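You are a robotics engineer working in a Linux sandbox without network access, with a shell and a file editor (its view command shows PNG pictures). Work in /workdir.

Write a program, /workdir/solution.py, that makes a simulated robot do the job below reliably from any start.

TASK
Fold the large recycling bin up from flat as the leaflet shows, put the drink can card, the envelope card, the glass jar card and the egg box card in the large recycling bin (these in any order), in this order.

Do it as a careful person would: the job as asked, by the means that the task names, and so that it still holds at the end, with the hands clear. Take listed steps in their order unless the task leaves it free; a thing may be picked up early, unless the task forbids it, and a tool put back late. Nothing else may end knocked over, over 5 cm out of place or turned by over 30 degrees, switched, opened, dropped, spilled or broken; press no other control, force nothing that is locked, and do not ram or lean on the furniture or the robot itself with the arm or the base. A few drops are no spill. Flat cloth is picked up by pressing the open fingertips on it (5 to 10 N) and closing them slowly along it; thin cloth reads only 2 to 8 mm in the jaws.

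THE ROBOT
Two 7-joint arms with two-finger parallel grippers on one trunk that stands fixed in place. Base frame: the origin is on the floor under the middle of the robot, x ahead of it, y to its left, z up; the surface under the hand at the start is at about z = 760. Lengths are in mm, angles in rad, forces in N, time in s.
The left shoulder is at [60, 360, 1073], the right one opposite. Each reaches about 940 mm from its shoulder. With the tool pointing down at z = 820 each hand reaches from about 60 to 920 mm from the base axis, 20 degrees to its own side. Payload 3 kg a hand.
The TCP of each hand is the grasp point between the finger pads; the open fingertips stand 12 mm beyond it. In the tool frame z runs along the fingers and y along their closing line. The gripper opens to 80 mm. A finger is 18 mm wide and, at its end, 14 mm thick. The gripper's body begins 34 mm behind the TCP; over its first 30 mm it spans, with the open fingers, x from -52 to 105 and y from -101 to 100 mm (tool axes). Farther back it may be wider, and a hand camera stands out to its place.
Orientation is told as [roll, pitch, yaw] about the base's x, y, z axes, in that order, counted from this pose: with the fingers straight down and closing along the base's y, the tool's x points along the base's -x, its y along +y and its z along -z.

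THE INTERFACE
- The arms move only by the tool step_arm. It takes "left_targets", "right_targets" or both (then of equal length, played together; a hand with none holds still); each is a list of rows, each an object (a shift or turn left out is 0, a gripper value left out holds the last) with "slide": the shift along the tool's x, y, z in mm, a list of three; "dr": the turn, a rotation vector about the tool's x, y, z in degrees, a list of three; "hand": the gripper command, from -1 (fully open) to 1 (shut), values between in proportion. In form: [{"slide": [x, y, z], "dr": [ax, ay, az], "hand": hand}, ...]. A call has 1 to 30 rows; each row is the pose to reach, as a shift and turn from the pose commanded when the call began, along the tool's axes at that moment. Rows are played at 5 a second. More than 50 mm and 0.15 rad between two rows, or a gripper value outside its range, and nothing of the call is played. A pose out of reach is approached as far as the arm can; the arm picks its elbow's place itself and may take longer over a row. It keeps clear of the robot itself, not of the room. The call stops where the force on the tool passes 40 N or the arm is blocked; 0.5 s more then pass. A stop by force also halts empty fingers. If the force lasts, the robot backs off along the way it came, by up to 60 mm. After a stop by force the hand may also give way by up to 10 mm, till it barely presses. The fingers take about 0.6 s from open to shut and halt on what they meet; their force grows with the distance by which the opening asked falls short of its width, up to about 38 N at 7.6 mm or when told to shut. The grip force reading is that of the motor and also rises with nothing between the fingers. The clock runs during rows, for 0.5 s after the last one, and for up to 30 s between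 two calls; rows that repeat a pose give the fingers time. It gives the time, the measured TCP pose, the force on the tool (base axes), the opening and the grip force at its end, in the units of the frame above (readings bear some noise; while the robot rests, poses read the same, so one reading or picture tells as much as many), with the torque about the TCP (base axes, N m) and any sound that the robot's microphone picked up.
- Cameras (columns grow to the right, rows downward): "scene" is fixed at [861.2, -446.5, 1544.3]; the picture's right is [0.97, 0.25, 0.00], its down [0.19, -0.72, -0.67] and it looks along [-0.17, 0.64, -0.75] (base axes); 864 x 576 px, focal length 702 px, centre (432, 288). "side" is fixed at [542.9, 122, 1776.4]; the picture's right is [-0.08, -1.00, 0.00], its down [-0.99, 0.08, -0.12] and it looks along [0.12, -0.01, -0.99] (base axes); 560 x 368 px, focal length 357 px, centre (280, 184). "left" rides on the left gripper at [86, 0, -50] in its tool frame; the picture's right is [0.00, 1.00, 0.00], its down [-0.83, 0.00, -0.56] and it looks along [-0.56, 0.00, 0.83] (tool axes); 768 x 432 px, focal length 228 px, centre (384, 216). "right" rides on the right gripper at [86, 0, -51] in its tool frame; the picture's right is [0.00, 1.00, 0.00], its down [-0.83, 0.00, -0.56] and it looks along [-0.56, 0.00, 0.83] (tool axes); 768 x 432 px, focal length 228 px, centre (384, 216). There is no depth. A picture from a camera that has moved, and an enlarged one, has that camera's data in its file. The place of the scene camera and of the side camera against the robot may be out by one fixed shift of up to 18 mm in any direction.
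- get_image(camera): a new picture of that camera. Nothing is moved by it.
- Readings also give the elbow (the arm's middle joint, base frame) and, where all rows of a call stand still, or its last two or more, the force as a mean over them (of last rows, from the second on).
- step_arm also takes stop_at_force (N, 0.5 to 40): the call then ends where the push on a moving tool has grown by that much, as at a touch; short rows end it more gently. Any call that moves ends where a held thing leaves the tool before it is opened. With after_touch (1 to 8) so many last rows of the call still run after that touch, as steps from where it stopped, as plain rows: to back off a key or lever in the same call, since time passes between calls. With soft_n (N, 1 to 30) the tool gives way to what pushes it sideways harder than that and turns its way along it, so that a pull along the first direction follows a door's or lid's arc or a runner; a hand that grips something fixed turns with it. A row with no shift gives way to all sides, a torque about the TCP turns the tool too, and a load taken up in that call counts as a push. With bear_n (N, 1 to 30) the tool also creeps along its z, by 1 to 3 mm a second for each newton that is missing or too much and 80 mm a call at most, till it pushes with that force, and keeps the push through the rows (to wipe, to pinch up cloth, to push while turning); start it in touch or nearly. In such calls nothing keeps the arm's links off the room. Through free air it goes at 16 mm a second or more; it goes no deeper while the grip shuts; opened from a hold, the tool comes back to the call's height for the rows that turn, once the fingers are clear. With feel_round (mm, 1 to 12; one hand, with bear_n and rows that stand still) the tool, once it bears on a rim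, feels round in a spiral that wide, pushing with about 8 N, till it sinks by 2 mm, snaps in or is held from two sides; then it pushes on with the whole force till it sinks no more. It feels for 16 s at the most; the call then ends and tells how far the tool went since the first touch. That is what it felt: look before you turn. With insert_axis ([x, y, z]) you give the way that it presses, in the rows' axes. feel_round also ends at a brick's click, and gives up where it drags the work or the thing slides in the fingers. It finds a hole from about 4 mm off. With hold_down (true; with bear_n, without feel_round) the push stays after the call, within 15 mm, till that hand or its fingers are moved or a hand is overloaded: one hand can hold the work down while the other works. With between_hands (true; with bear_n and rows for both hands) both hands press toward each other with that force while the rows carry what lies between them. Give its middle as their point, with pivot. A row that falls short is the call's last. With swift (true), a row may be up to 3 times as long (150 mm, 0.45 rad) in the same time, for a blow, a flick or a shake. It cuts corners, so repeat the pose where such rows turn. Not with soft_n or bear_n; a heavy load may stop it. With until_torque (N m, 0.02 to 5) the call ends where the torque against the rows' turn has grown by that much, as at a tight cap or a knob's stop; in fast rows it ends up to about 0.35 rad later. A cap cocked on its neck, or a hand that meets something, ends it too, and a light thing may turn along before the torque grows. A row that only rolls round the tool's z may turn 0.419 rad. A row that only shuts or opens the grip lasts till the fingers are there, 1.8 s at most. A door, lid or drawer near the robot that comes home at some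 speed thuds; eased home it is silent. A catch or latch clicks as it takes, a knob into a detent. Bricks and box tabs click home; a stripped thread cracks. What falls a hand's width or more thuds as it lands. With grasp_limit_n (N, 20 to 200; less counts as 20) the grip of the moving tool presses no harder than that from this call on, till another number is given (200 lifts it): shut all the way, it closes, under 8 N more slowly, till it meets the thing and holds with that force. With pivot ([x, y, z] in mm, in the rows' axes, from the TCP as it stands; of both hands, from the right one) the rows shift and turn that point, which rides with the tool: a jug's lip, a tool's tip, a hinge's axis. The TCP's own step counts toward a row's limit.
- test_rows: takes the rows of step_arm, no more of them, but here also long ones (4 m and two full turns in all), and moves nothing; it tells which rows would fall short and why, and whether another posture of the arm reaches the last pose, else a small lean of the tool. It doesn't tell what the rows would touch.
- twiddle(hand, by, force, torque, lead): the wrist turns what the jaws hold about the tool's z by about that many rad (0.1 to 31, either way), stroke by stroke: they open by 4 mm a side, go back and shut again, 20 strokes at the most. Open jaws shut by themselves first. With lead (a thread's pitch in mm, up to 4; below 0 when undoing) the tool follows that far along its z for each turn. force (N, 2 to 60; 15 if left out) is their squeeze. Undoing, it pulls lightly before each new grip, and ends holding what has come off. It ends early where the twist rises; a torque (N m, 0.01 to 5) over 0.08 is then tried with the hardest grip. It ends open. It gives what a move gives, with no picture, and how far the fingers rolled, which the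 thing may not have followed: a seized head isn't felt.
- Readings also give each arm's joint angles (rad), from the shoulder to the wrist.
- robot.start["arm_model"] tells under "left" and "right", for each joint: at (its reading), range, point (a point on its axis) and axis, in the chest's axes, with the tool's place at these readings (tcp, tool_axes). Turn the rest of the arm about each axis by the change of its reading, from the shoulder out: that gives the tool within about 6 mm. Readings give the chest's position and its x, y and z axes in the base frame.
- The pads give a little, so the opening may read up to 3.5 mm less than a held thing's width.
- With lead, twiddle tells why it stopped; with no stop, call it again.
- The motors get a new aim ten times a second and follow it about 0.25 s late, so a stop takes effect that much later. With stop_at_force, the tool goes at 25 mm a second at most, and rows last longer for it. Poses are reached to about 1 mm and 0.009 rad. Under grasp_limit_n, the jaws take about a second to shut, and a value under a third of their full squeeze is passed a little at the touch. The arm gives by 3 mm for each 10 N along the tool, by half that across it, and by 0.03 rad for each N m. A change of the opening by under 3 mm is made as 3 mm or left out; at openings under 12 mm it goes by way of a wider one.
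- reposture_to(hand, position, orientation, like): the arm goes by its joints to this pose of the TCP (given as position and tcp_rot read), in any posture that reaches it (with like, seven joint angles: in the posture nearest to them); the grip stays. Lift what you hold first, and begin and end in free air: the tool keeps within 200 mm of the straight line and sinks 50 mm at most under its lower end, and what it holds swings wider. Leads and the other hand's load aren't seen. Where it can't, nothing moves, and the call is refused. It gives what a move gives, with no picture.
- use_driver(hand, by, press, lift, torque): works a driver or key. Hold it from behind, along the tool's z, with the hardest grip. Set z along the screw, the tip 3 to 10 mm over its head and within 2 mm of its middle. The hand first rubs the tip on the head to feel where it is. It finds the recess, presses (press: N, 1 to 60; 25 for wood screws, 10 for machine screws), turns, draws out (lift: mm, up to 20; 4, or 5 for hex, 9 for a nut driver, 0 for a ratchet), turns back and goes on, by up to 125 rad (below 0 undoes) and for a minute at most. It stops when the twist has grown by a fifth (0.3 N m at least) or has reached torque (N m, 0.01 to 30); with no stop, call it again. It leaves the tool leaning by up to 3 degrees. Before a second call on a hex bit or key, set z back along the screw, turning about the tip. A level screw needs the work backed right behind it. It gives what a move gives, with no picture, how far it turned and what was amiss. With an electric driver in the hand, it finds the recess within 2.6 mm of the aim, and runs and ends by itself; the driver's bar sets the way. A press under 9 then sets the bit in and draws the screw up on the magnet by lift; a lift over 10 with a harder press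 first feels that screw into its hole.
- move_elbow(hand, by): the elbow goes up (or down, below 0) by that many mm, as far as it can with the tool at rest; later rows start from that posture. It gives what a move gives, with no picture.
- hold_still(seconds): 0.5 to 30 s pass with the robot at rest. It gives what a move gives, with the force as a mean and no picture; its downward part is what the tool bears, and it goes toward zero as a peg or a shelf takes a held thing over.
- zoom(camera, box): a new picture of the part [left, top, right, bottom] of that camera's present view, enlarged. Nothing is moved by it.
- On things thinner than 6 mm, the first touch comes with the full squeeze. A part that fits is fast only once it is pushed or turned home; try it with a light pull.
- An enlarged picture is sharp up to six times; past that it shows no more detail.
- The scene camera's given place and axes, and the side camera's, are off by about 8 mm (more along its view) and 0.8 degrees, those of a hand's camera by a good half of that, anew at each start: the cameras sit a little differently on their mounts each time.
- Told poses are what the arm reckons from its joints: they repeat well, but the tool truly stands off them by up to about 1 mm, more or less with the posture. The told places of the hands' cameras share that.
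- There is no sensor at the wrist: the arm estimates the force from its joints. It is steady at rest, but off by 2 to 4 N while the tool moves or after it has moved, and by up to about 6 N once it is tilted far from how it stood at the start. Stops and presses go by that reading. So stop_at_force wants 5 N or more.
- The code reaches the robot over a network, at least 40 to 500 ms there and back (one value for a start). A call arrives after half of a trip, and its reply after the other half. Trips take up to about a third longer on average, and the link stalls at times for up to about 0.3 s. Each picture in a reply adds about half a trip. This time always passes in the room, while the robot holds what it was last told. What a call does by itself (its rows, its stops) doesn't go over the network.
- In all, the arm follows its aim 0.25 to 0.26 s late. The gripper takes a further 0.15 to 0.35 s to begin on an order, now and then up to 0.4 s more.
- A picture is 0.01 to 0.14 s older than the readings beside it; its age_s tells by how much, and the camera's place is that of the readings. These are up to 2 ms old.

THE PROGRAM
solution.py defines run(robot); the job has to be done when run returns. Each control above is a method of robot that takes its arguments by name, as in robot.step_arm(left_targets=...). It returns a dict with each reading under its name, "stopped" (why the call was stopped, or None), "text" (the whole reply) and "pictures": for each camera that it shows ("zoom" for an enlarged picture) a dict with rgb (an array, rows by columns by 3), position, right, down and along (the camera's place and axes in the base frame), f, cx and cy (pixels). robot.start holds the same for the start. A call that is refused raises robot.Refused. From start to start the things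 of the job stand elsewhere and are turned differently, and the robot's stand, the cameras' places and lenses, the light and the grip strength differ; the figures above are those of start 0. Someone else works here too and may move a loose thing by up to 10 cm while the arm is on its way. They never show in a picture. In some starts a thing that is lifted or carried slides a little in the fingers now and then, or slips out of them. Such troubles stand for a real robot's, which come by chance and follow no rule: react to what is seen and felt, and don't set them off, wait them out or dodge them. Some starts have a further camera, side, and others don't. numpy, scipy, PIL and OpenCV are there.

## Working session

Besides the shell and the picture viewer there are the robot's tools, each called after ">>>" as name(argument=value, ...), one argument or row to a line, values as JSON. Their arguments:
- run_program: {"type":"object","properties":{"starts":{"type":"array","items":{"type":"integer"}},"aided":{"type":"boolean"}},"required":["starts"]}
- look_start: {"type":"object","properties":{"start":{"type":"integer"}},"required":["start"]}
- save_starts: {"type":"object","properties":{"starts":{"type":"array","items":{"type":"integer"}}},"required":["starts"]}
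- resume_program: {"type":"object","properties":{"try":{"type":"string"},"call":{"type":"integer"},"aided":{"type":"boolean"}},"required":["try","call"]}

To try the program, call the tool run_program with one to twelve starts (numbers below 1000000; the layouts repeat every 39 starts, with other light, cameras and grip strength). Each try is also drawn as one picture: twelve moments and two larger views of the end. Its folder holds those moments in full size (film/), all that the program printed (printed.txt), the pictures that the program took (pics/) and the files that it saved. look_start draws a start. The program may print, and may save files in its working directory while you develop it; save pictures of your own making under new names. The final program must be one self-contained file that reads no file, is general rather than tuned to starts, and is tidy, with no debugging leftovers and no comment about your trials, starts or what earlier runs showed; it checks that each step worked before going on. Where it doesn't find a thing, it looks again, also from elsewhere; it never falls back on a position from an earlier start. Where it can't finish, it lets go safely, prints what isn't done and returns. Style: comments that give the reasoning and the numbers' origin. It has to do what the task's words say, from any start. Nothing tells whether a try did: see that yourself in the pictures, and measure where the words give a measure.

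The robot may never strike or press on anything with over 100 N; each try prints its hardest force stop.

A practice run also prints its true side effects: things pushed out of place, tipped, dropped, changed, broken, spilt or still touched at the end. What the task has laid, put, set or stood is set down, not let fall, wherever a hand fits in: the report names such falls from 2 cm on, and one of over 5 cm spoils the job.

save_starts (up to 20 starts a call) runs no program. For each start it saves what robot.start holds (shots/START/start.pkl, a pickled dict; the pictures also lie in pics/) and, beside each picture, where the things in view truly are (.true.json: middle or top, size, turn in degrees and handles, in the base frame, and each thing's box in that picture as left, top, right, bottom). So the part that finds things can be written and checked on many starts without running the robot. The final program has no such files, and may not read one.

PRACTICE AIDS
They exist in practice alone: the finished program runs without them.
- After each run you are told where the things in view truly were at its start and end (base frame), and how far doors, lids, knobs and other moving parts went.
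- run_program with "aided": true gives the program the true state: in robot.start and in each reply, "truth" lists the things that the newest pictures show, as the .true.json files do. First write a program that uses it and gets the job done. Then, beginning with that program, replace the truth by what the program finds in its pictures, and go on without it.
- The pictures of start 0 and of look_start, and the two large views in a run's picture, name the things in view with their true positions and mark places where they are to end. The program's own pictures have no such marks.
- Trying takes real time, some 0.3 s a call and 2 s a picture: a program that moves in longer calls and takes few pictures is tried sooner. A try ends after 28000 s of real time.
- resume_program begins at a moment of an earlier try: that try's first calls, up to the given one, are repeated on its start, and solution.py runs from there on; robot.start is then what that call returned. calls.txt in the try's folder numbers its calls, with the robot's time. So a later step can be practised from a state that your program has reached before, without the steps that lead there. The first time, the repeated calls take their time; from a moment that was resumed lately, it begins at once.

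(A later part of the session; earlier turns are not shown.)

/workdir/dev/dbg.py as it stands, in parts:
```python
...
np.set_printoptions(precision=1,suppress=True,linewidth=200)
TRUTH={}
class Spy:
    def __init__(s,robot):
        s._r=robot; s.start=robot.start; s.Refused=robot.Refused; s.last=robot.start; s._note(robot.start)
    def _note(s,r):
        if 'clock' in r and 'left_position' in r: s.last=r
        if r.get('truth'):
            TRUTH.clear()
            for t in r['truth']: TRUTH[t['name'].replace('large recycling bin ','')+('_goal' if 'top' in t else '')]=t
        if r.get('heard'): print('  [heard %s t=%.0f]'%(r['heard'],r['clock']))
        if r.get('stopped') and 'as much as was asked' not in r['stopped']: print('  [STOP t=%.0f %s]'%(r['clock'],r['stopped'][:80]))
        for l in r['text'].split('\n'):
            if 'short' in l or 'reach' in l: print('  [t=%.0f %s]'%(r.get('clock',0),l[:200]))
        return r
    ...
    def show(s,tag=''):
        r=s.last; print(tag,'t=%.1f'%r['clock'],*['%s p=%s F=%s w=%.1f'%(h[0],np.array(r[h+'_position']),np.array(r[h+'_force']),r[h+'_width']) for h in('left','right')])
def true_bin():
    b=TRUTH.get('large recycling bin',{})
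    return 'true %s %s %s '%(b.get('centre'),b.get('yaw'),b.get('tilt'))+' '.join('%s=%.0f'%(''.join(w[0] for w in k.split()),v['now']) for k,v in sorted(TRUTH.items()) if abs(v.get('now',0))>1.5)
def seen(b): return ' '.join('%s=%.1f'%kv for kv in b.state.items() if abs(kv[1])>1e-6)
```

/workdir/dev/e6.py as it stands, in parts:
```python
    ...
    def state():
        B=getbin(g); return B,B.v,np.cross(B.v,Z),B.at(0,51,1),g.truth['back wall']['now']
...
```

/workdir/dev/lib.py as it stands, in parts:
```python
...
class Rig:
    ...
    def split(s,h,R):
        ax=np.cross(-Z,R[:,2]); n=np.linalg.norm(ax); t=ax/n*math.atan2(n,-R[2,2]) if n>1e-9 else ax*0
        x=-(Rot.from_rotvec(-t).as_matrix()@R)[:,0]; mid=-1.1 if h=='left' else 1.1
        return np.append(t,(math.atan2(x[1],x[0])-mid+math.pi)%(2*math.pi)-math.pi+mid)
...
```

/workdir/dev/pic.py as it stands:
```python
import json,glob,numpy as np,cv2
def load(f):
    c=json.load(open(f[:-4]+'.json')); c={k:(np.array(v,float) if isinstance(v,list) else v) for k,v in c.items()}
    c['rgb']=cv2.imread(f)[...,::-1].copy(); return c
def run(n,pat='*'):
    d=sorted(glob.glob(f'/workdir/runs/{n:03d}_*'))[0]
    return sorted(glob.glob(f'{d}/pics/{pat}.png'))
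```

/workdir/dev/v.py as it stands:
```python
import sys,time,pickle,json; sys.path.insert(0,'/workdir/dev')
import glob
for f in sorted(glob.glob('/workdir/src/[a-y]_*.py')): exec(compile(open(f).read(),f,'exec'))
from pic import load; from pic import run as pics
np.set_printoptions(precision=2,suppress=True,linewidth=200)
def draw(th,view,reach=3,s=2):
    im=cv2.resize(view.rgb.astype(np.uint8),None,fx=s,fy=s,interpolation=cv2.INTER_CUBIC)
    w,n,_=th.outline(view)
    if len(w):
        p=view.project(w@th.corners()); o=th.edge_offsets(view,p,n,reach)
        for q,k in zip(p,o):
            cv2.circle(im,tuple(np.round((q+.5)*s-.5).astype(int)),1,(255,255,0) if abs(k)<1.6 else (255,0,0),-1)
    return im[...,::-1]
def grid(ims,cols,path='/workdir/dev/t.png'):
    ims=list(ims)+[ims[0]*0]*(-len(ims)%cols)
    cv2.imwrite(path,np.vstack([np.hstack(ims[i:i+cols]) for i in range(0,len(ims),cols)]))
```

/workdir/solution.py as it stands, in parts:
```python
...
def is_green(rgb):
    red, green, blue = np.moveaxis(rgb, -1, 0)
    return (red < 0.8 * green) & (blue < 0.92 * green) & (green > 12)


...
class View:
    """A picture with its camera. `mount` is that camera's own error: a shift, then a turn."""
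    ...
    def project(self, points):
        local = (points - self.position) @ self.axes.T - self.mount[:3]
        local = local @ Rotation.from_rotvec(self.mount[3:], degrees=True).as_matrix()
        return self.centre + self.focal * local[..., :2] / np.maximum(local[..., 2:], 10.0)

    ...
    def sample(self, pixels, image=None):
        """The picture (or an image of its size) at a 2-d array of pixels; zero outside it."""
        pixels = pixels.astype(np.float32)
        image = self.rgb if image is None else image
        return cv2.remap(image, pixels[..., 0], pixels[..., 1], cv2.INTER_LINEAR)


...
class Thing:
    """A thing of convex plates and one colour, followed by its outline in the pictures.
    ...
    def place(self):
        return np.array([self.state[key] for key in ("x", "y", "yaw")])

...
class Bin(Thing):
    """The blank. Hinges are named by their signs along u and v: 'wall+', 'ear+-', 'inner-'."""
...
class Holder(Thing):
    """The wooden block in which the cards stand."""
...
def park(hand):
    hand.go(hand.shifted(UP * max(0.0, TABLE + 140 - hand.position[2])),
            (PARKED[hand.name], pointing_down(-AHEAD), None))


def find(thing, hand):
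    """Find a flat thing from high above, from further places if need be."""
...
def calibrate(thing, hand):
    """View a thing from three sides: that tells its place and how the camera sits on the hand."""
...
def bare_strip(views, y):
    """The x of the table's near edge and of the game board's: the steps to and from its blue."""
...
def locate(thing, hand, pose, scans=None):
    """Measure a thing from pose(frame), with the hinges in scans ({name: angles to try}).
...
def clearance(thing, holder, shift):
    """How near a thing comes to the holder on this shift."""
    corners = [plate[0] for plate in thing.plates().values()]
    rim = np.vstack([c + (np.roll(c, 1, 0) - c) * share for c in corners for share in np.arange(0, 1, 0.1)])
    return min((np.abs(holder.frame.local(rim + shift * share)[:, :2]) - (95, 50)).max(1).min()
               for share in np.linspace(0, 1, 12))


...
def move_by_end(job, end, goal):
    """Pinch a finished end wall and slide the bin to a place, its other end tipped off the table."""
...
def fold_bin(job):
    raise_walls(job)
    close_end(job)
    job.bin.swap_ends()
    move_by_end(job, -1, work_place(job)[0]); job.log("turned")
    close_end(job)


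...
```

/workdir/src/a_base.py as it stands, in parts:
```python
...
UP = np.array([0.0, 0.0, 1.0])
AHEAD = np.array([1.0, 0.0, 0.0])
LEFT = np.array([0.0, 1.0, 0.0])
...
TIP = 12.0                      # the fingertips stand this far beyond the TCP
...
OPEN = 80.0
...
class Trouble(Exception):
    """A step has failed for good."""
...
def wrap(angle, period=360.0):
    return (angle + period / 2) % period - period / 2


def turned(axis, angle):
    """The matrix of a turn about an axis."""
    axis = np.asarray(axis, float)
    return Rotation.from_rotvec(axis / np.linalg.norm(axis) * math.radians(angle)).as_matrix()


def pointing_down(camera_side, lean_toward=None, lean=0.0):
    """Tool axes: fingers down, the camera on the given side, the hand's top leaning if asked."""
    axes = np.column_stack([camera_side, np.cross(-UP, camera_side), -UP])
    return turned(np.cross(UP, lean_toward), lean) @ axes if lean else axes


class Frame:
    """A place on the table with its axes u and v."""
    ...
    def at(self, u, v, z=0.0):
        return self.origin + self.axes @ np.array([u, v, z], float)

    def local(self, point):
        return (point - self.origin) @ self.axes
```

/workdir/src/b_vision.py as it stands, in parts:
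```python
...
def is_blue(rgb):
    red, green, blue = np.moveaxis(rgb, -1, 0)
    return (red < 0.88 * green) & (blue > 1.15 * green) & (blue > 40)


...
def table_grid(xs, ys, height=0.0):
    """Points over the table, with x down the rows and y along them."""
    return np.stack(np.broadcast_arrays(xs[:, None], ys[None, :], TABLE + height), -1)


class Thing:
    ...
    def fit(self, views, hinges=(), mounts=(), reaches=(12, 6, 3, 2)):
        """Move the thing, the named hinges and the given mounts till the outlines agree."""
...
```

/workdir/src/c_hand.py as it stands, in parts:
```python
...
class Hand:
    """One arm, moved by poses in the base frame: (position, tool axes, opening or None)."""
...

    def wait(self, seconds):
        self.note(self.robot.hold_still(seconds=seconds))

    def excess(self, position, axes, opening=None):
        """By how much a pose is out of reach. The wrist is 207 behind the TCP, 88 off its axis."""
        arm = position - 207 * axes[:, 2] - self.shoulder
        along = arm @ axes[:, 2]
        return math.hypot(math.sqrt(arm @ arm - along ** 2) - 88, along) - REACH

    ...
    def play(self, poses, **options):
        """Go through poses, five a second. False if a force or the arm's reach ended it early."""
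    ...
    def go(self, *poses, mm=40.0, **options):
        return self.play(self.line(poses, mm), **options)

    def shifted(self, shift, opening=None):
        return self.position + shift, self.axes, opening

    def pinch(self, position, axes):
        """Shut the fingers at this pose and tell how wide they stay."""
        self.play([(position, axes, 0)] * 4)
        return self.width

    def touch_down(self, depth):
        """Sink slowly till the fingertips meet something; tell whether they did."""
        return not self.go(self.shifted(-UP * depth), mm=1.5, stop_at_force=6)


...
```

```bash
cd /workdir; python - <<'EOF'
p='src/c_hand.py'; s=open(p).read()
s=s.replace('''    def wait(self, seconds):''','''    def close_up(self, view, points):
        """An enlarged view of these points; `view` is the hand's present one."""
        pixels, size = view.project(points), np.array(view.rgb.shape[1::-1])
        low, high = pixels.min(0), pixels.max(0)
        half = size * max((high - low) / size) / 2
        box = np.clip([(low + high) / 2 - half, (low + high) / 2 + half], 0, size).round().astype(int)
        return View(self.robot.zoom(camera=self.name, box=box.ravel().tolist())["pictures"]["zoom"], self.mount)

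    def wait(self, seconds):''')
open(p,'w').write(s)
p='src/a_base.py'; s=open(p).read()
s=s.replace('''    def local(self, point):''','''    def grid(self, us, vs, zs):
        """All points with these coordinates; one of the three is a single number."""
        return self.origin + np.squeeze(np.stack(np.meshgrid(us, vs, zs, indexing="ij"), -1)) @ self.axes.T

    def local(self, point):''')
open(p,'w').write(s)
EOF
cat > src/f_cards.py <<'EOF'
# ------------------------------------------------------------------------------------- cards
# The cards are 30 x 30 x 3 and stand 11 to 41 over the table in the holder's slots. A card's border
# tells its kind of waste: the four that are named are the recyclable ones, bordered lime green.

SLOTS = [(u, 28.0) for u in (69.0, 23.0, -23.0, -69.0)] + [(u, -28.0) for u in (46.0, 0.0, -46.0)]
SPOTS = [(10.0, -18.0), (-10.0, -18.0), (10.0, 18.0), (-10.0, 18.0)]    # where the fingers fit in the bin
CARRY = 102.0       # the TCP's height at which a card's lower edge clears the bin's rim by 12


def facing_cards(frame):
    """The camera 130 in front of the holder, turned toward it as far as the wrist allows."""
    yaw = np.clip(77 + wrap(math.degrees(math.atan2(-frame.v[1], -frame.v[0])) - 77), -60, 215)
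    side = turned(UP, yaw) @ -AHEAD
    return frame.at(0, 130, 130) - 86 * side, pointing_down(side), OPEN


def green_slots(job):
    """The slots whose cards show a green border on the side that the holder's frame calls front."""
    view = locate(job.holder, job.right, facing_cards)
    frame = job.holder.frame
    view = job.right.close_up(view, frame.grid((-95, 95), (-40, 40), (15, 45)).reshape(-1, 3))
    wood = np.median(view.sample(view.project(frame.grid(np.arange(-80, 80), np.arange(38, 45), 18))), (0, 1))
    slots = []
    for u, v in SLOTS:
        face = view.sample(view.project(frame.grid(u + np.arange(-19, 19, 0.5), v + 1.5, np.arange(18, 44, 0.5))))
        # Against the wood, lime has 0.65 of its red and 0.65 of its blue; yellow has 0.9 of its red.
        red, green, blue = np.moveaxis(face / wood, -1, 0)
        share = np.mean((red < 0.74 * green) & (blue < 1.0 * green)); job.log("share %.2f" % share, 0)
        if share > 0.07:
            slots.append((u, v))
    return slots


def wanted_slots(job):
    """Look at the holder from either side in turn till the four green cards show."""
    for attempt in range(6):
        if attempt % 2 == 0:
            calibrate(job.holder, job.right)
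        slots = green_slots(job)
        if len(slots) == len(SPOTS):
            return slots
        job.holder.state["yaw"] += 180
    raise Trouble("I can't make out the four cards")


def across(frame):
    """Tool axes for closing along a frame's v, with the camera on the side that the wrist likes."""
    return pointing_down(frame.u if frame.u @ LEFT < 0 else -frame.u)


def take_from_slot(job, slot):
    """Pinch a standing card's upper 12 mm by its faces and lift it out; tell whether it came."""
    hand, holder = job.right, job.holder
    locate(holder, hand, lambda frame: (frame.at(0, 0, 130) + 10 * across(frame)[:, 0], across(frame), OPEN))
    position, axes = holder.frame.at(*slot, 29 + TIP), across(holder.frame)
    hand.go((position + UP * 40, axes, 26), (position + UP * 20, axes, 26))
    if hand.go((position, axes, 26), mm=4, stop_at_force=8) and not 1.5 < hand.pinch(position, axes) < 4.5:
        hand.play([(position, axes, 26)] * 3)
    hand.go(hand.shifted(UP * 12), mm=6)
    hand.go((holder.frame.at(*slot, CARRY), axes, None))
    return 1.5 < hand.width < 4.5


def over_bin(frame):
    """Over the bin, with the camera inside its walls, so that it sees the whole floor."""
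    return frame.at(0, 46, CARRY + 20), pointing_down(-frame.v), None


def lay_in_bin(job, spot):
    """Stand the held card on the bin's floor and tip it over outward; tell whether it got there."""
    hand = job.right
    locate(job.bin, hand, over_bin)
    frame = job.bin.frame
    axes, outward = pointing_down(-frame.v), frame.u * np.sign(spot[0])
    hand.go((frame.at(*spot, CARRY), axes, None))
    if hand.width < 1.5:
        return False
    hand.go((frame.at(*spot, 36 + TIP), axes, None))
    hand.touch_down(19)     # deeper, the gripper's body would meet the rim
    hand.play([hand.shifted(UP, 26)] * 3 + [hand.shifted(UP + outward * way, 26) for way in (8, 12, 16, 16)])
    hand.go(hand.shifted(UP * 70))
    return True


def cards_in_bin(job):
    """How many cards' worth of the bin's floor is covered."""
    view = locate(job.bin, job.right, over_bin)
    floor = view.sample(view.project(job.bin.frame.grid(np.arange(-66, 67), np.arange(-46, 47), 4)))
    return np.sum(~is_green(floor)) / 28 ** 2


def bring_bin(job):
    """If need be, slide the bin toward the holder till the right hand reaches into it."""
    box = job.bin

    def beyond_reach(place):
        return job.right.excess(Frame(*place).at(26, -18, 32), pointing_down(AHEAD)) > -8

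    if beyond_reach(box.place):
        goal = np.array([job.edge + 70, box.place[1], 90])
        while beyond_reach(goal) and clearance(box, job.holder, Frame(*goal).origin - box.frame.origin) > 30:
            goal[1] -= 4
        move_by_end(job, 1, goal)


def fill_bin(job):
    park(job.right)
    bring_bin(job); job.log("brought")
    park(job.left)
    for slot, spot in zip(wanted_slots(job), SPOTS):
        held = take_from_slot(job, slot); job.log("taken %s" % held, 0)
        laid = held and lay_in_bin(job, spot)
        count = cards_in_bin(job); job.log("laid %s %.2f" % (laid, count), 2)


EOF
cat > src/z_main.py <<'EOF'
# -------------------------------------------------------------------------------- the whole job

class Job:
    """The hands, the things and what is known of the table."""

    def __init__(self, robot):
        readings = dict(robot.start)
        self.left, self.right = Hand(robot, "left", readings), Hand(robot, "right", readings)
        self.bin, self.holder = Bin(), Holder()
        self.edge = self.board = None       # the x of the table's and of the game board's near edge


def survey(job):
    find(job.holder, job.right)
    find(job.bin, job.left)
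    views = calibrate(job.bin, job.left)
    job.edge, job.board = bare_strip(views[1:], job.bin.state["y"]); job.log("survey %.0f %.0f" % (job.edge, job.board))


def run(robot):
    job = Job(robot)
    try:
        survey(job)
        fold_bin(job)
        fill_bin(job)
    except (Trouble, robot.Refused) as trouble:
        print("Not done:", trouble)
    for hand in (job.right, job.left):
        park(hand)
EOF
cat > dev/hook.py <<'EOF'
# ---- dev only
_run=run; _Job=Job; AG=[0]; LOG=open('log.txt','w')
_f0=Thing.fit
def _fit(*a,**k):
    AG[0]=_f0(*a,**k); return AG[0]
Thing.fit=_fit
def cards(): return ' '.join('%s%s'%(k[:5],[round(x) for x in v['centre']]+[v.get('tilt')]) for k,v in TRUTH.items() if k.split()[0] in('drink','envelope','glass','egg','tea','sweet','glue') and k.endswith('card'))
class Job(_Job):
    def log(s,tag,k=1):
        r=SPY[0].last
        print(tag,'t=%.0f'%r['clock'],*['%s %s F=%s w=%.1f'%(h[0],np.array(r[h+'_position']),np.array(r[h+'_force']),r[h+'_width']) for h in('left','right')],file=LOG)
        if k==1: print('     ',seen(s.bin),'agree %.2f'%AG[0],'\n     ',true_bin(),file=LOG)
        if k==2: print('     ',s.bin.place,cards(),file=LOG)
        LOG.flush()
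def _wrap(nm):
    f=globals()[nm]
    def w(hand,blank,x,*a):
        print('t=%.0f'%SPY[0].last['clock'],seen(blank),'->',nm,x,file=LOG); f(hand,blank,x,*a)
    globals()[nm]=w
_wrap('drag'); _wrap('swing')
SPY=[]
def run(robot):
    SPY.append(Spy(robot)); _run(SPY[0])
EOF
python - <<'EOF'
p='/workdir/dev/dbg.py'; s=open(p).read()
s=s.replace("print('  [heard %s t=%.0f]'%(r['heard'],r['clock']))","say('  [heard %s t=%.0f]'%(r['heard'],r['clock']))")
s=s.replace("print('  [STOP","say('  [STOP").replace("print('  [t=%.0f","say('  [t=%.0f")
s=s.replace("TRUTH={}\n","TRUTH={}\ndef say(*a): print(*a,file=globals().get('LOG'),flush=True)\n")
open(p,'w').write(s)
EOF
cat > dev/mk.sh <<'EOF'
#!/bin/bash
# no argument: the final build; "hook": whole job with a log; else: an experiment's file
cd /workdir
if [ -z "$1" ]; then cat src/[a-z]_*.py | sed -E 's/; job\.log\(.*\)$//' > solution.py
elif [ "$1" = hook ]; then shift; cat src/[a-z]_*.py dev/dbg.py dev/hook.py "$@" > solution.py
else cat src/[a-y]_*.py dev/dbg.py "$@" > solution.py; fi; python -m py_compile solution.py
EOF
dev/mk.sh hook
```

```text
(no output)
```

>>> run_program(
  starts=[17,16],
  aided=true,
)

```text
start 17: the program ran to its end; ended at 406 s after 218 calls; force stops 0; side effects: none; picture: runs/046_start17/film.png
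truly, at the start (base frame, mm): large recycling bin middle [634.0, 206.0, 761.0], turned 89.0 degrees; drink can card middle [639.0, -148.0, 786.0], turned -113.0 degrees; large recycling bin top [630.0, 206.0, 762.0], turned 89.0 degrees; envelope card middle [603.0, -233.0, 786.0], turned -113.0 degrees; glass jar card middle [681.0, -191.0, 786.0], turned -113.0 degrees; egg box card middle [645.0, -276.0, 786.0], turned -113.0 degrees; large recycling bin back wall middle [554.0, 208.0, 761.0], turned to -0.0 degrees (shut 90.0, open 0.0); large recycling bin left back ear middle [554.0, 113.0, 761.0], turned to 0.0 degrees (shut 90.0, open 0.0); large recycling bin left outer wall middle [631.0, 102.0, 761.0], turned to 0.0 degrees (shut 90.0, open 0.0); large recycling bin left wall top middle [631.0, 71.0, 761.0], turned to -0.0 degrees (shut 90.0, open 0.0); large recycling bin front wall middle [714.0, 204.0, 761.0], turned to -0.0 degrees (shut 90.0, open 0.0); large recycling bin right back ear middle [559.0, 304.0, 761.0], turned to -0.0 degrees (shut 90.0, open 0.0); large recycling bin left front ear middle [709.0, 109.0, 761.0], turned to -0.0 degrees (shut 90.0, open 0.0); large recycling bin right outer wall middle [637.0, 311.0, 761.0], turned to 0.0 degrees (shut 90.0, open 0.0); large recycling bin left inner wall middle [630.0, 41.0, 761.0], turned to -0.0 degrees (shut 90.0, open 0.0); glue tube card middle [663.0, -234.0, 786.0], turned -113.0 degrees
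truly, at the end (base frame, mm): large recycling bin middle [506.0, 204.0, 761.0], turned -91.0 degrees; drink can card middle [472.0, 170.0, 766.0], turned -4.0 degrees; large recycling bin top [510.0, 204.0, 762.0], turned -91.0 degrees; envelope card middle [521.0, 177.0, 763.0], turned -1.0 degrees; glass jar card middle [476.0, 202.0, 763.0], turned -7.0 degrees; egg box card middle [479.0, 164.0, 763.0], turned -177.0 degrees; large recycling bin left wall top middle [507.0, 278.0, 818.0], turned to 95.6 degrees (shut 90.0, open 0.0); large recycling bin left front ear middle [478.0, 278.0, 788.0], turned to 89.4 degrees (shut 90.0, open 0.0); large recycling bin left outer wall middle [507.0, 280.0, 790.0], turned to 89.5 degrees (shut 90.0, open 0.0); large recycling bin left inner wall middle [507.0, 275.0, 790.0], turned to 83.7 degrees (shut 90.0, open 0.0); large recycling bin left back ear middle [536.0, 277.0, 788.0], turned to 89.4 degrees (shut 90.0, open 0.0); large recycling bin front wall middle [455.0, 205.0, 790.0], turned to 89.8 degrees (shut 90.0, open 0.0); sweet wrapper card middle [584.0, -275.0, 786.0], turned -113.0 degrees; large recycling bin back wall middle [557.0, 204.0, 790.0], turned to 89.9 degrees (shut 90.0, open 0.0); large recycling bin right wall top middle [505.0, 130.0, 818.0], turned to 94.0 degrees (shut 90.0, open 0.0); large recycling bin right front ear middle [476.0, 131.0, 788.0], turned to 89.4 degrees (shut 90.0, open 0.0)
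truly, parts that move: large recycling bin back wall turns from 90 (shut) to 0 (open) degrees: -0 at the start, -0 to 153.7 on the way, 89.9 at the end; large recycling bin left back ear turns from 90 (shut) to 0 (open) degrees: 0 at the start, -27.7 to 172.1 on the way, 89.4 at the end; large recycling bin left outer wall turns from 90 (shut) to 0 (open) degrees: 0 at the start, -0.1 to 90.4 on the way, 89.5 at the end; large recycling bin left wall top turns from 90 (shut) to 0 (open) degrees: -0 at the start, -1 to 103.4 on the way, 95.6 at the end; large recycling bin front wall turns from 90 (shut) to 0 (open) degrees: -0 at the start, -0 to 154.9 on the way, 89.8 at the end; large recycling bin right back ear turns from 90 (shut) to 0 (open) degrees: -0 at the start, -27.7 to 172.1 on the way, 89.4 at the end; large recycling bin left front ear turns from 90 (shut) to 0 (open) degrees: -0 at the start, -32.8 to 172.1 on the way, 89.4 at the end; large recycling bin right outer wall turns from 90 (shut) to 0 (open) degrees: 0 at the start, 0 to 90.4 on the way, 89.5 at the end

start 16: the program ran to its end; ended at 18 s after 12 calls; force stops 0; side effects: none; picture: runs/046_start16/film.png
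truly, at the start (base frame, mm): large recycling bin middle [722.0, 261.0, 761.0], turned -29.0 degrees; drink can card middle [680.0, 16.0, 786.0], turned -100.0 degrees; large recycling bin top [724.0, 264.0, 762.0], turned -29.0 degrees; envelope card middle [664.0, -74.0, 786.0], turned -100.0 degrees; glass jar card middle [731.0, -16.0, 786.0], turned -100.0 degrees; egg box card middle [716.0, -106.0, 786.0], turned -100.0 degrees; sweet wrapper card middle [656.0, -120.0, 786.0], turned -100.0 degrees; large recycling bin left front ear middle [600.0, 239.0, 761.0], turned to -0.0 degrees (shut 90.0, open 0.0); large recycling bin left inner wall middle [577.0, 341.0, 761.0], turned to 0.0 degrees (shut 90.0, open 0.0); glue tube card middle [723.0, -61.0, 786.0], turned -100.0 degrees; large recycling bin left wall top middle [604.0, 327.0, 761.0], turned to -0.0 degrees (shut 90.0, open 0.0); large recycling bin left outer wall middle [630.0, 312.0, 761.0], turned to -0.0 degrees (shut 90.0, open 0.0); card holder middle [696.0, -56.0, 769.0], turned -100.0 degrees; tea bag card middle [672.0, -29.0, 786.0], turned -100.0 degrees; large recycling bin front wall middle [683.0, 191.0, 761.0], turned to -0.0 degrees (shut 90.0, open 0.0); large recycling bin left back ear middle [676.0, 375.0, 761.0], turned to -0.0 degrees (shut 90.0, open 0.0)
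truly, at the end (base frame, mm): large recycling bin middle [722.0, 261.0, 761.0], turned -29.0 degrees; drink can card middle [680.0, 16.0, 786.0], turned -100.0 degrees; large recycling bin top [724.0, 264.0, 762.0], turned -29.0 degrees; envelope card middle [664.0, -74.0, 786.0], turned -100.0 degrees; glass jar card middle [731.0, -16.0, 786.0], turned -100.0 degrees; egg box card middle [716.0, -106.0, 786.0], turned -100.0 degrees; large recycling bin left inner wall middle [577.0, 341.0, 761.0], turned to 0.0 degrees (shut 90.0, open 0.0); large recycling bin left wall top middle [604.0, 327.0, 761.0], turned to -0.0 degrees (shut 90.0, open 0.0); large recycling bin left front ear middle [600.0, 239.0, 761.0], turned to -0.0 degrees (shut 90.0, open 0.0); large recycling bin left outer wall middle [630.0, 312.0, 761.0], turned to -0.0 degrees (shut 90.0, open 0.0); large recycling bin left back ear middle [676.0, 375.0, 761.0], turned to -0.0 degrees (shut 90.0, open 0.0); sweet wrapper card middle [656.0, -120.0, 786.0], turned -100.0 degrees; large recycling bin front wall middle [683.0, 191.0, 761.0], turned to -0.0 degrees (shut 90.0, open 0.0); large recycling bin back wall middle [761.0, 330.0, 761.0], turned to -0.0 degrees (shut 90.0, open 0.0); tea bag card middle [672.0, -29.0, 786.0], turned -100.0 degrees; card holder middle [696.0, -56.0, 769.0], turned -100.0 degrees
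truly, parts that move: large recycling bin left front ear turns from 90 (shut) to 0 (open) degrees: -0 at the start, -0 to -0 on the way, -0 at the end; large recycling bin left inner wall turns from 90 (shut) to 0 (open) degrees: 0 at the start, 0 to 0 on the way, 0 at the end; large recycling bin left wall top turns from 90 (shut) to 0 (open) degrees: -0 at the start, -0 to -0 on the way, -0 at the end; large recycling bin left outer wall turns from 90 (shut) to 0 (open) degrees: -0 at the start, -0 to -0 on the way, -0 at the end; large recycling bin front wall turns from 90 (shut) to 0 (open) degrees: -0 at the start, -0 to -0 on the way, -0 at the end; large recycling bin left back ear turns from 90 (shut) to 0 (open) degrees: -0 at the start, -0 to -0 on the way, -0 at the end; large recycling bin back wall turns from 90 (shut) to 0 (open) degrees: -0 at the start, -0 to -0 on the way, -0 at the end; large recycling bin right front ear turns from 90 (shut) to 0 (open) degrees: 0 at the start, 0 to 0 on the way, 0 at the end
Not done: I can't see the table's edge
```

```bash
cd /workdir; grep -v -e '^      x=' runs/046_start17/log.txt | cut -c1-190 | tail -52; cat > dev/t2.py <<'EOF'
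exec(open('/workdir/dev/v.py').read())
ims=[cv2.imread(f) for f in sorted(glob.glob('/workdir/runs/046_start16/pics/*left.png'))[1:5]]
ims+=[cv2.imread(f) for f in sorted(glob.glob('/workdir/runs/046_start17/pics/*right.png'))[-2:]]
grid(ims,2)
EOF
python dev/t2.py
```

```text
ear True t=234 l [509.2 313.9 909.8] F=[ 0.1 -1.2 -0.3] w=79.5 r [457.1 155.5 804.6] F=[-1.7  0.6 -1. ] w=1.5
      true [508.0, 204.0, 761.0] -91.0 0 bw=90 fw=90 lbe=91 lfe=91 rbe=89 rfe=90 riw=85 row=90 rwt=94
tipped t=243 l [508.1 313.6 909.9] F=[-1.   0.1  0.7] w=79.5 r [456.9 155.5 804.8] F=[-0.7  1.  -0.3] w=29.6
      true [508.0, 204.0, 761.0] -91.0 0 bw=90 fw=91 lbe=90 lfe=90 rbe=89 rfe=90 riw=85 row=90 rwt=94
gripped t=247 l [508.7 315.2 910. ] F=[-0.3 -0.6  0.4] w=79.5 r [454.  155.4 805. ] F=[-0.5  0.9 -0.8] w=1.5
      true [505.0, 205.0, 761.0] -91.0 0 bw=90 fw=91 lbe=90 lfe=90 rbe=89 rfe=90 riw=85 row=90 rwt=94
  [STOP t=265 stopped in row 4 (left hand): the held thing left the tool; the commanded pose i]
  [heard click t=269]
end True t=269 l [506.1 278.5 784.5] F=[-2.9 -3.6 16.6] w=12.2 r [453.8 155.7 805.4] F=[ 0.8  4.9 -0.7] w=1.5
      true [505.0, 205.0, 761.0] -90.0 0 fw=90 lbe=89 lfe=89 liw=83 low=90 lwt=96 rfe=89 riw=85 row=90 rwt=94
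shut t=276 l [506.1 314.9 910.8] F=[-0.1 -1.1 -1.2] w=79.9 r [453.9 154.8 805.4] F=[-0.9  0.3 -0.7] w=1.5
      true [506.0, 204.0, 761.0] -91.0 0 bw=90 fw=90 lfe=89 low=90 lwt=96 rbe=89 rfe=89 riw=85 row=90 rwt=94
brought t=284 l [506.  314.7 910.9] F=[-0.6 -0.6  0.6] w=79.9 r [ 450.6 -300.8 1040.6] F=[1.4 0.2 0.3] w=35.5
      true [505.0, 204.0, 761.0] -91.0 0 bw=90 fw=90 lbe=89 lfe=89 liw=84 low=90 lwt=96 riw=85 row=90 rwt=94
share 0.16 t=301 l [ 449.9  330.4 1039.5] F=[ 0.6 -1.6 -0.4] w=79.9 r [ 596.9 -204.9  890. ] F=[ 1.  -0.2  1. ] w=79.5
share 0.02 t=301 l [ 449.9  330.4 1039.5] F=[ 0.6 -1.6 -0.4] w=79.9 r [ 596.9 -204.9  890. ] F=[ 1.  -0.2  1. ] w=79.5
share 0.16 t=301 l [ 449.9  330.4 1039.5] F=[ 0.6 -1.6 -0.4] w=79.9 r [ 596.9 -204.9  890. ] F=[ 1.  -0.2  1. ] w=79.5
share 0.00 t=301 l [ 449.9  330.4 1039.5] F=[ 0.6 -1.6 -0.4] w=79.9 r [ 596.9 -204.9  890. ] F=[ 1.  -0.2  1. ] w=79.5
share 0.15 t=301 l [ 449.9  330.4 1039.5] F=[ 0.6 -1.6 -0.4] w=79.9 r [ 596.9 -204.9  890. ] F=[ 1.  -0.2  1. ] w=79.5
share 0.00 t=301 l [ 449.9  330.4 1039.5] F=[ 0.6 -1.6 -0.4] w=79.9 r [ 596.9 -204.9  890. ] F=[ 1.  -0.2  1. ] w=79.5
share 0.13 t=301 l [ 449.9  330.4 1039.5] F=[ 0.6 -1.6 -0.4] w=79.9 r [ 596.9 -204.9  890. ] F=[ 1.  -0.2  1. ] w=79.5
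taken True t=312 l [ 450.2  330.4 1039.4] F=[ 0.1 -0.5  0.2] w=79.9 r [ 636.9 -149.7  862.1] F=[ 0.7  0.2 -1.3] w=2.2
  [t=316 right hand out of reach, approached as far as the arm can: row 16 (row 16: the arm would meet the other arm; short by 25.0 mm and 0.122 rad)]
  [t=317 right hand out of reach, approached as far as the arm can: row 1 (row 1: the arm would meet the other arm; short by 27.0 mm and 0.052 rad)]
  [t=318 right hand out of reach, approached as far as the arm can: row 1 (row 1: the arm would meet the other arm; short by 29.0 mm and 0.035 rad)]
  [t=323 right hand out of reach, approached as far as the arm can: row 4 (row 4: the arm would meet the other arm; short by 8.0 mm and 0.0 rad)]
  [t=324 right hand out of reach, approached as far as the arm can: row 2 (row 2: the arm would meet the other arm; short by 23.0 mm and 0.0 rad)]
  [t=325 right hand out of reach, approached as far as the arm can: row 1 (row 1: the arm would meet the other arm; short by 35.0 mm and 0.105 rad)]
laid True 0.24 t=325 l [ 450.1  330.4 1039.4] F=[ 0.7  0.1 -0.9] w=79.9 r [473.8 184.7 907.1] F=[ 0.5  0.  -0.8] w=26.3
      [503.1 203.2  89.3] drink[473, 185, 777, 90] envel[602, -233, 786, 90] glass[681, -191, 786, 90] egg b[645, -276, 786, 90]
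taken True t=336 l [ 450.1  330.4 1039.4] F=[ 0.  -0.1 -1.4] w=79.9 r [ 600.8 -233.1  861.9] F=[ 0.5 -0.2 -0.7] w=2.2
  [t=340 right hand out of reach, approached as far as the arm can: row 15 (row 15: the arm would meet the other arm; short by 23.0 mm and 0.105 rad)]
  [t=341 right hand out of reach, approached as far as the arm can: row 2 (row 2: the arm would meet the other arm; short by 31.0 mm and 0.052 rad)]
  [t=351 right hand out of reach, approached as far as the arm can: row 2 (row 2: the arm would meet the other arm; short by 35.0 mm and 0.0 rad)]
laid True 2.14 t=351 l [ 450.1  330.4 1039.6] F=[-0.3 -1.5 -0.1] w=79.9 r [489.7 191.4 871.8] F=[-0.5  0.9 -0.5] w=26.3
      [506.9 203.7  89.3] drink[474, 186, 777, 90] envel[521, 177, 763, 180] glass[680, -191, 786, 90] egg b[644, -276, 786, 90]
taken True t=362 l [ 449.9  330.3 1039.4] F=[ 0.  -1.4 -0.7] w=79.9 r [ 678.  -191.6  861.9] F=[ 0.4 -0.3 -0.7] w=2.2
  [t=365 right hand out of reach, approached as far as the arm can: row 15 (row 15: the arm would meet the other arm; short by 24.0 mm and 0.105 rad)]
  [t=366 right hand out of reach, approached as far as the arm can: row 1 (row 1: the arm would meet the other arm; short by 37.0 mm and 0.105 rad)]
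  [t=367 right hand out of reach, approached as far as the arm can: row 1 (row 1: the arm would meet the other arm; short by 37.0 mm and 0.052 rad)]
  [t=372 right hand out of reach, approached as far as the arm can: row 4 (row 4: the arm would meet the other arm; short by 8.0 mm and 0.0 rad)]
  [t=374 right hand out of reach, approached as far as the arm can: row 2 (row 2: the arm would meet the other arm; short by 23.0 mm and 0.0 rad)]
  [t=375 right hand out of reach, approached as far as the arm can: row 1 (row 1: the arm would meet the other arm; short by 36.0 mm and 0.105 rad)]
laid True 1.61 t=375 l [ 449.8  330.3 1039.5] F=[-0.4 -1.   0.1] w=79.9 r [474.5 184.6 906.8] F=[0.3 0.3 0.4] w=26.3
      [502.2 203.5  89.3] drink[474, 186, 777, 90] envel[521, 177, 763, 180] glass[473, 185, 807, 90] egg b[644, -275, 786, 90]
taken True t=385 l [ 450.2  330.3 1039.4] F=[-0.6 -1.   0.1] w=79.9 r [ 642.8 -275.7  862.2] F=[ 0.9  0.4 -1.1] w=2.2
  [t=389 right hand out of reach, approached as far as the arm can: row 15 (row 15: the arm would meet the other arm; short by 23.0 mm and 0.087 rad)]
  [t=390 right hand out of reach, approached as far as the arm can: row 1 (row 1: the arm would meet the other arm; short by 30.0 mm and 0.07 rad)]
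  [t=391 right hand out of reach, approached as far as the arm can: row 1 (row 1: the arm would meet the other arm; short by 37.0 mm and 0.035 rad)]
  [t=398 right hand out of reach, approached as far as the arm can: row 1 (row 1: the arm would meet the other arm; short by 8.0 mm and 0.017 rad)]
laid True 3.60 t=398 l [ 450.3  330.2 1039.5] F=[-1.2  0.   0.5] w=79.9 r [463.9 181.2 911.9] F=[-0.2 -0.8  0.6] w=26.3
      [505.2 203.7  89.2] drink[472, 170, 766, 180] envel[521, 177, 763, 180] glass[476, 202, 763, 0] egg b[479, 164, 763, 0]
```

View /workdir/dev/t.png

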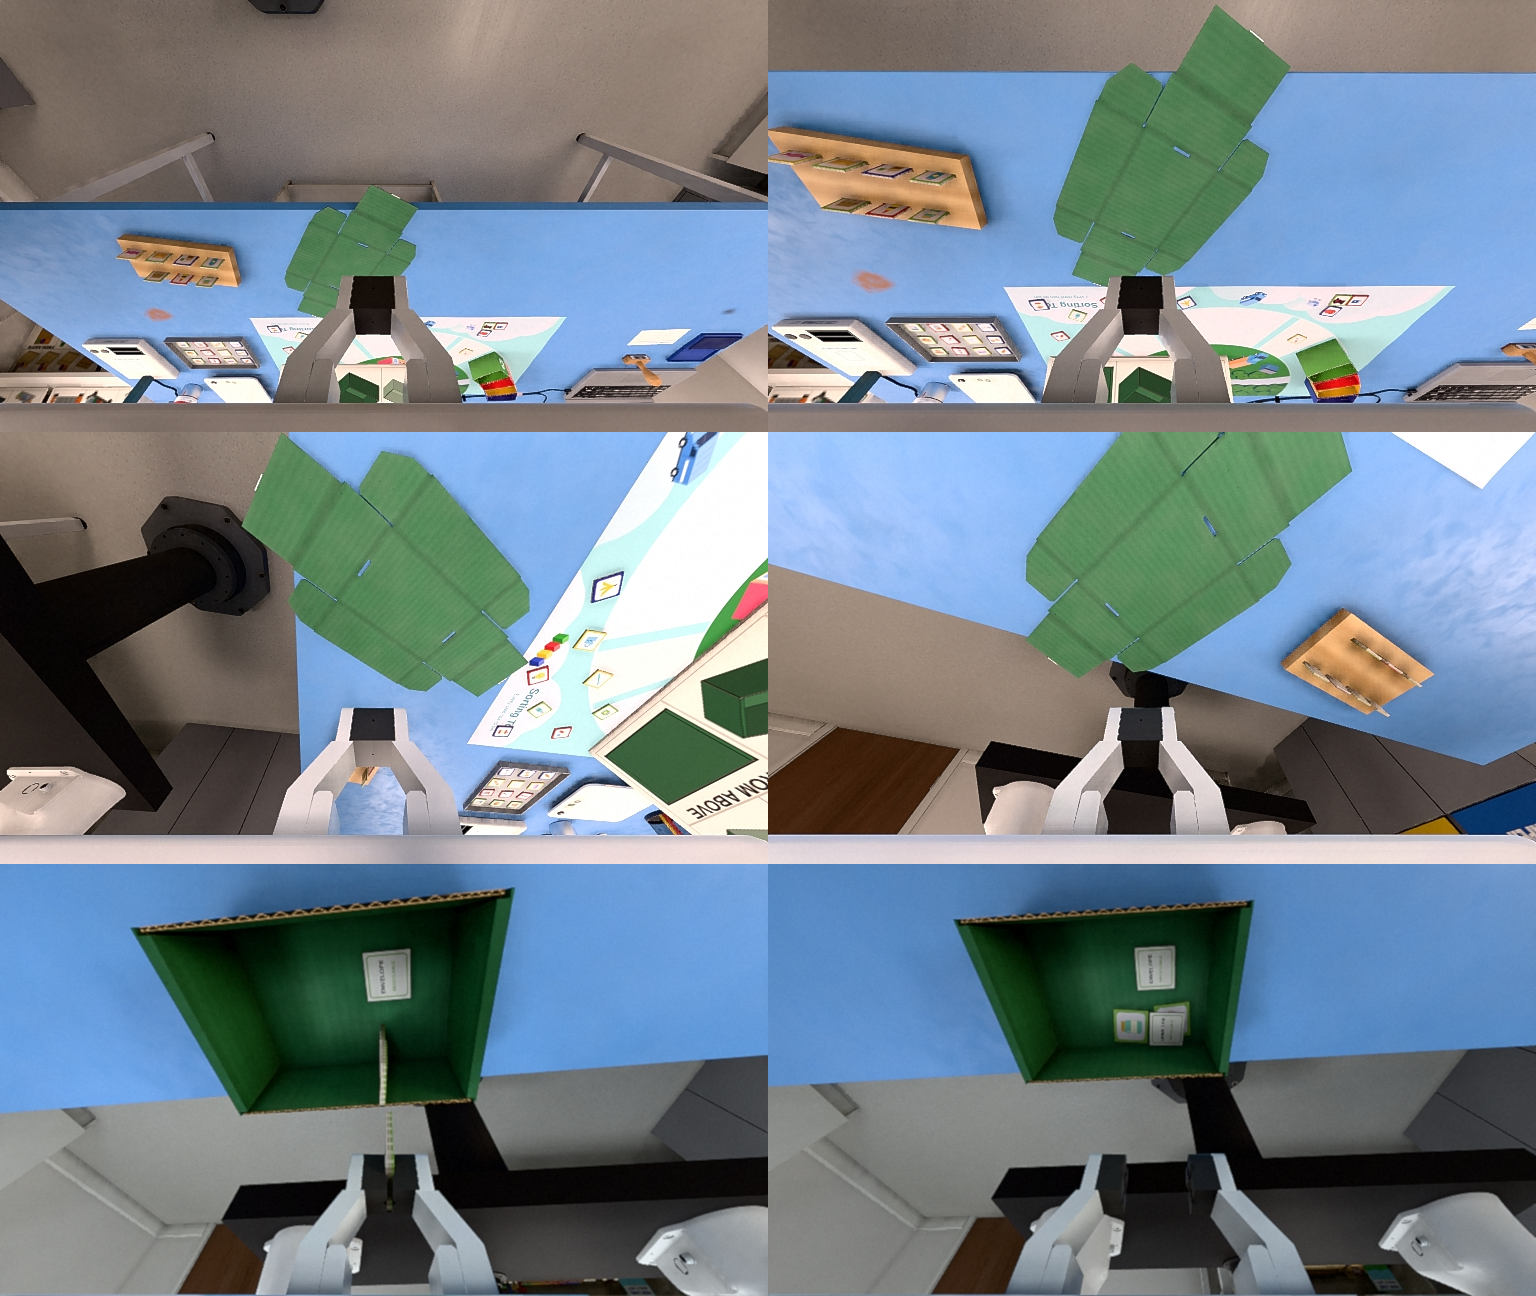

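```bash
cd /workdir; cat > dev/t2.py <<'EOF'
exec(open('/workdir/dev/v.py').read())
m=np.zeros(6)
V=[View(load(f),m) for f in sorted(glob.glob('/workdir/runs/046_start16/pics/*left.png'))[2:5]]
xs, ys = np.arange(200.0, 1050.0), np.arange(261 - 300, 261 + 300, 4.0)
for v in V:
    rgb=v.sample(v.project(table_grid(xs,ys))); b=(is_blue(rgb)|is_green(rgb)).mean(1); print(b[360:400:3],b[680:720:3], rgb[420,130],rgb[420,10])
EOF
python dev/t2.py
```

```text
[0.12 0.13 0.15 0.15 0.18 0.21 0.92 0.98 0.99 1.   0.98 1.   0.99 0.99] [0.81 0.8  0.8  0.79 0.7  0.13 0.06 0.06 0.06 0.06 0.06 0.07 0.09 0.1 ] [124.39 166.66 220.59] [116.83 156.62 207.04]
[0.13 0.14 0.15 0.17 0.19 0.26 0.71 0.73 0.73 0.72 0.73 0.74 0.74 0.75] [0.81 0.81 0.82 0.82 0.25 0.12 0.1  0.09 0.08 0.08 0.1  0.11 0.12 0.15] [0. 0. 0.] [119.55 160.13 211.18]
[0.09 0.1  0.11 0.13 0.14 0.15 0.2  0.21 0.23 0.71 0.97 1.   0.98 0.99] [0.37 0.35 0.35 0.33 0.32 0.31 0.29 0.1  0.08 0.09 0.09 0.09 0.09 0.08] [144.01 186.3  243.85] [109.81 152.59 204.73]
```

```bash
cd /workdir; cat runs/046_start16/log.txt; cat runs/046_start16/calls.txt | cut -c1-150; cat >> dev/t2.py <<'EOF'
b=Bin(); b.state.update(x=722,y=261,yaw=151)
b.fit(V[:1],mounts=[m],reaches=(16,8,4)); print(b.fit(V,mounts=[m],reaches=(16,8,4,2)),b.place,m)
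for v in V:
    rgb=v.sample(v.project(table_grid(xs,ys))); b=(is_blue(rgb)|is_green(rgb)).mean(1); print(b[::20])
print(bare_strip(V[1:],261))
EOF
python dev/t2.py
```

```text
1 1.8 s step_arm
2 1.8 s get_image
3 3.7 s step_arm
4 3.8 s get_image
5 6.0 s step_arm
6 6.1 s get_image
7 8.9 s step_arm
8 8.9 s get_image
9 11.8 s step_arm
10 11.8 s get_image
11 13.2 s step_arm
12 18.4 s step_arm
[0.12 0.13 0.15 0.15 0.18 0.21 0.92 0.98 0.99 1.   0.98 1.   0.99 0.99] [0.81 0.8  0.8  0.79 0.7  0.13 0.06 0.06 0.06 0.06 0.06 0.07 0.09 0.1 ] [124.39 166.66 220.59] [116.83 156.62 207.04]
[0.13 0.14 0.15 0.17 0.19 0.26 0.71 0.73 0.73 0.72 0.73 0.74 0.74 0.75] [0.81 0.81 0.82 0.82 0.25 0.12 0.1  0.09 0.08 0.08 0.1  0.11 0.12 0.15] [0. 0. 0.] [119.55 160.13 211.18]
[0.09 0.1  0.11 0.13 0.14 0.15 0.2  0.21 0.23 0.71 0.97 1.   0.98 0.99] [0.37 0.35 0.35 0.33 0.32 0.31 0.29 0.1  0.08 0.09 0.09 0.09 0.09 0.08] [144.01 186.3  243.85] [109.81 152.59 204.73]
0.8605341246290801 [721.43 267.52 159.73] [-14.8    7.58   1.49   0.2    5.49  -7.42]
[0.   0.   0.   0.   0.   0.   0.   0.   0.   0.   0.   0.   0.   0.   0.   0.   0.   0.14 0.45 0.49 0.7  0.91 0.99 0.98 1.   0.85 0.85 0.85 0.85 0.84 0.85 0.99 0.99 0.93 0.61 0.47 0.35 0.13 0.13
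 0.14 0.15 0.15 0.13]
[0.   0.   0.   0.   0.   0.   0.   0.   0.   0.   0.   0.   0.   0.   0.   0.   0.   0.09 0.17 0.23 0.43 0.64 0.75 0.76 0.77 0.59 0.61 0.61 0.61 0.6  0.64 0.73 0.77 0.81 0.72 0.57 0.33 0.15 0.13
 0.14 0.15 0.15 0.11]
[0.   0.   0.   0.   0.   0.   0.   0.   0.   0.   0.   0.   0.   0.   0.   0.   0.   0.13 0.45 0.56 0.72 0.91 0.99 0.99 1.   0.83 0.77 0.71 0.65 0.58 0.67 0.62 0.56 0.49 0.44 0.37 0.28 0.13 0.11
 0.01 0.   0.   0.  ]Traceback (most recent call last):
  File "/workdir/dev/t2.py", line 11, in <module>
    print(bare_strip(V[1:],261))
          ~~~~~~~~~~^^^^^^^^^^^
  File "/workdir/src/d_place.py", line 49, in bare_strip
    raise Trouble("I can't see the table's edge")
Trouble: I can't see the table's edge
```

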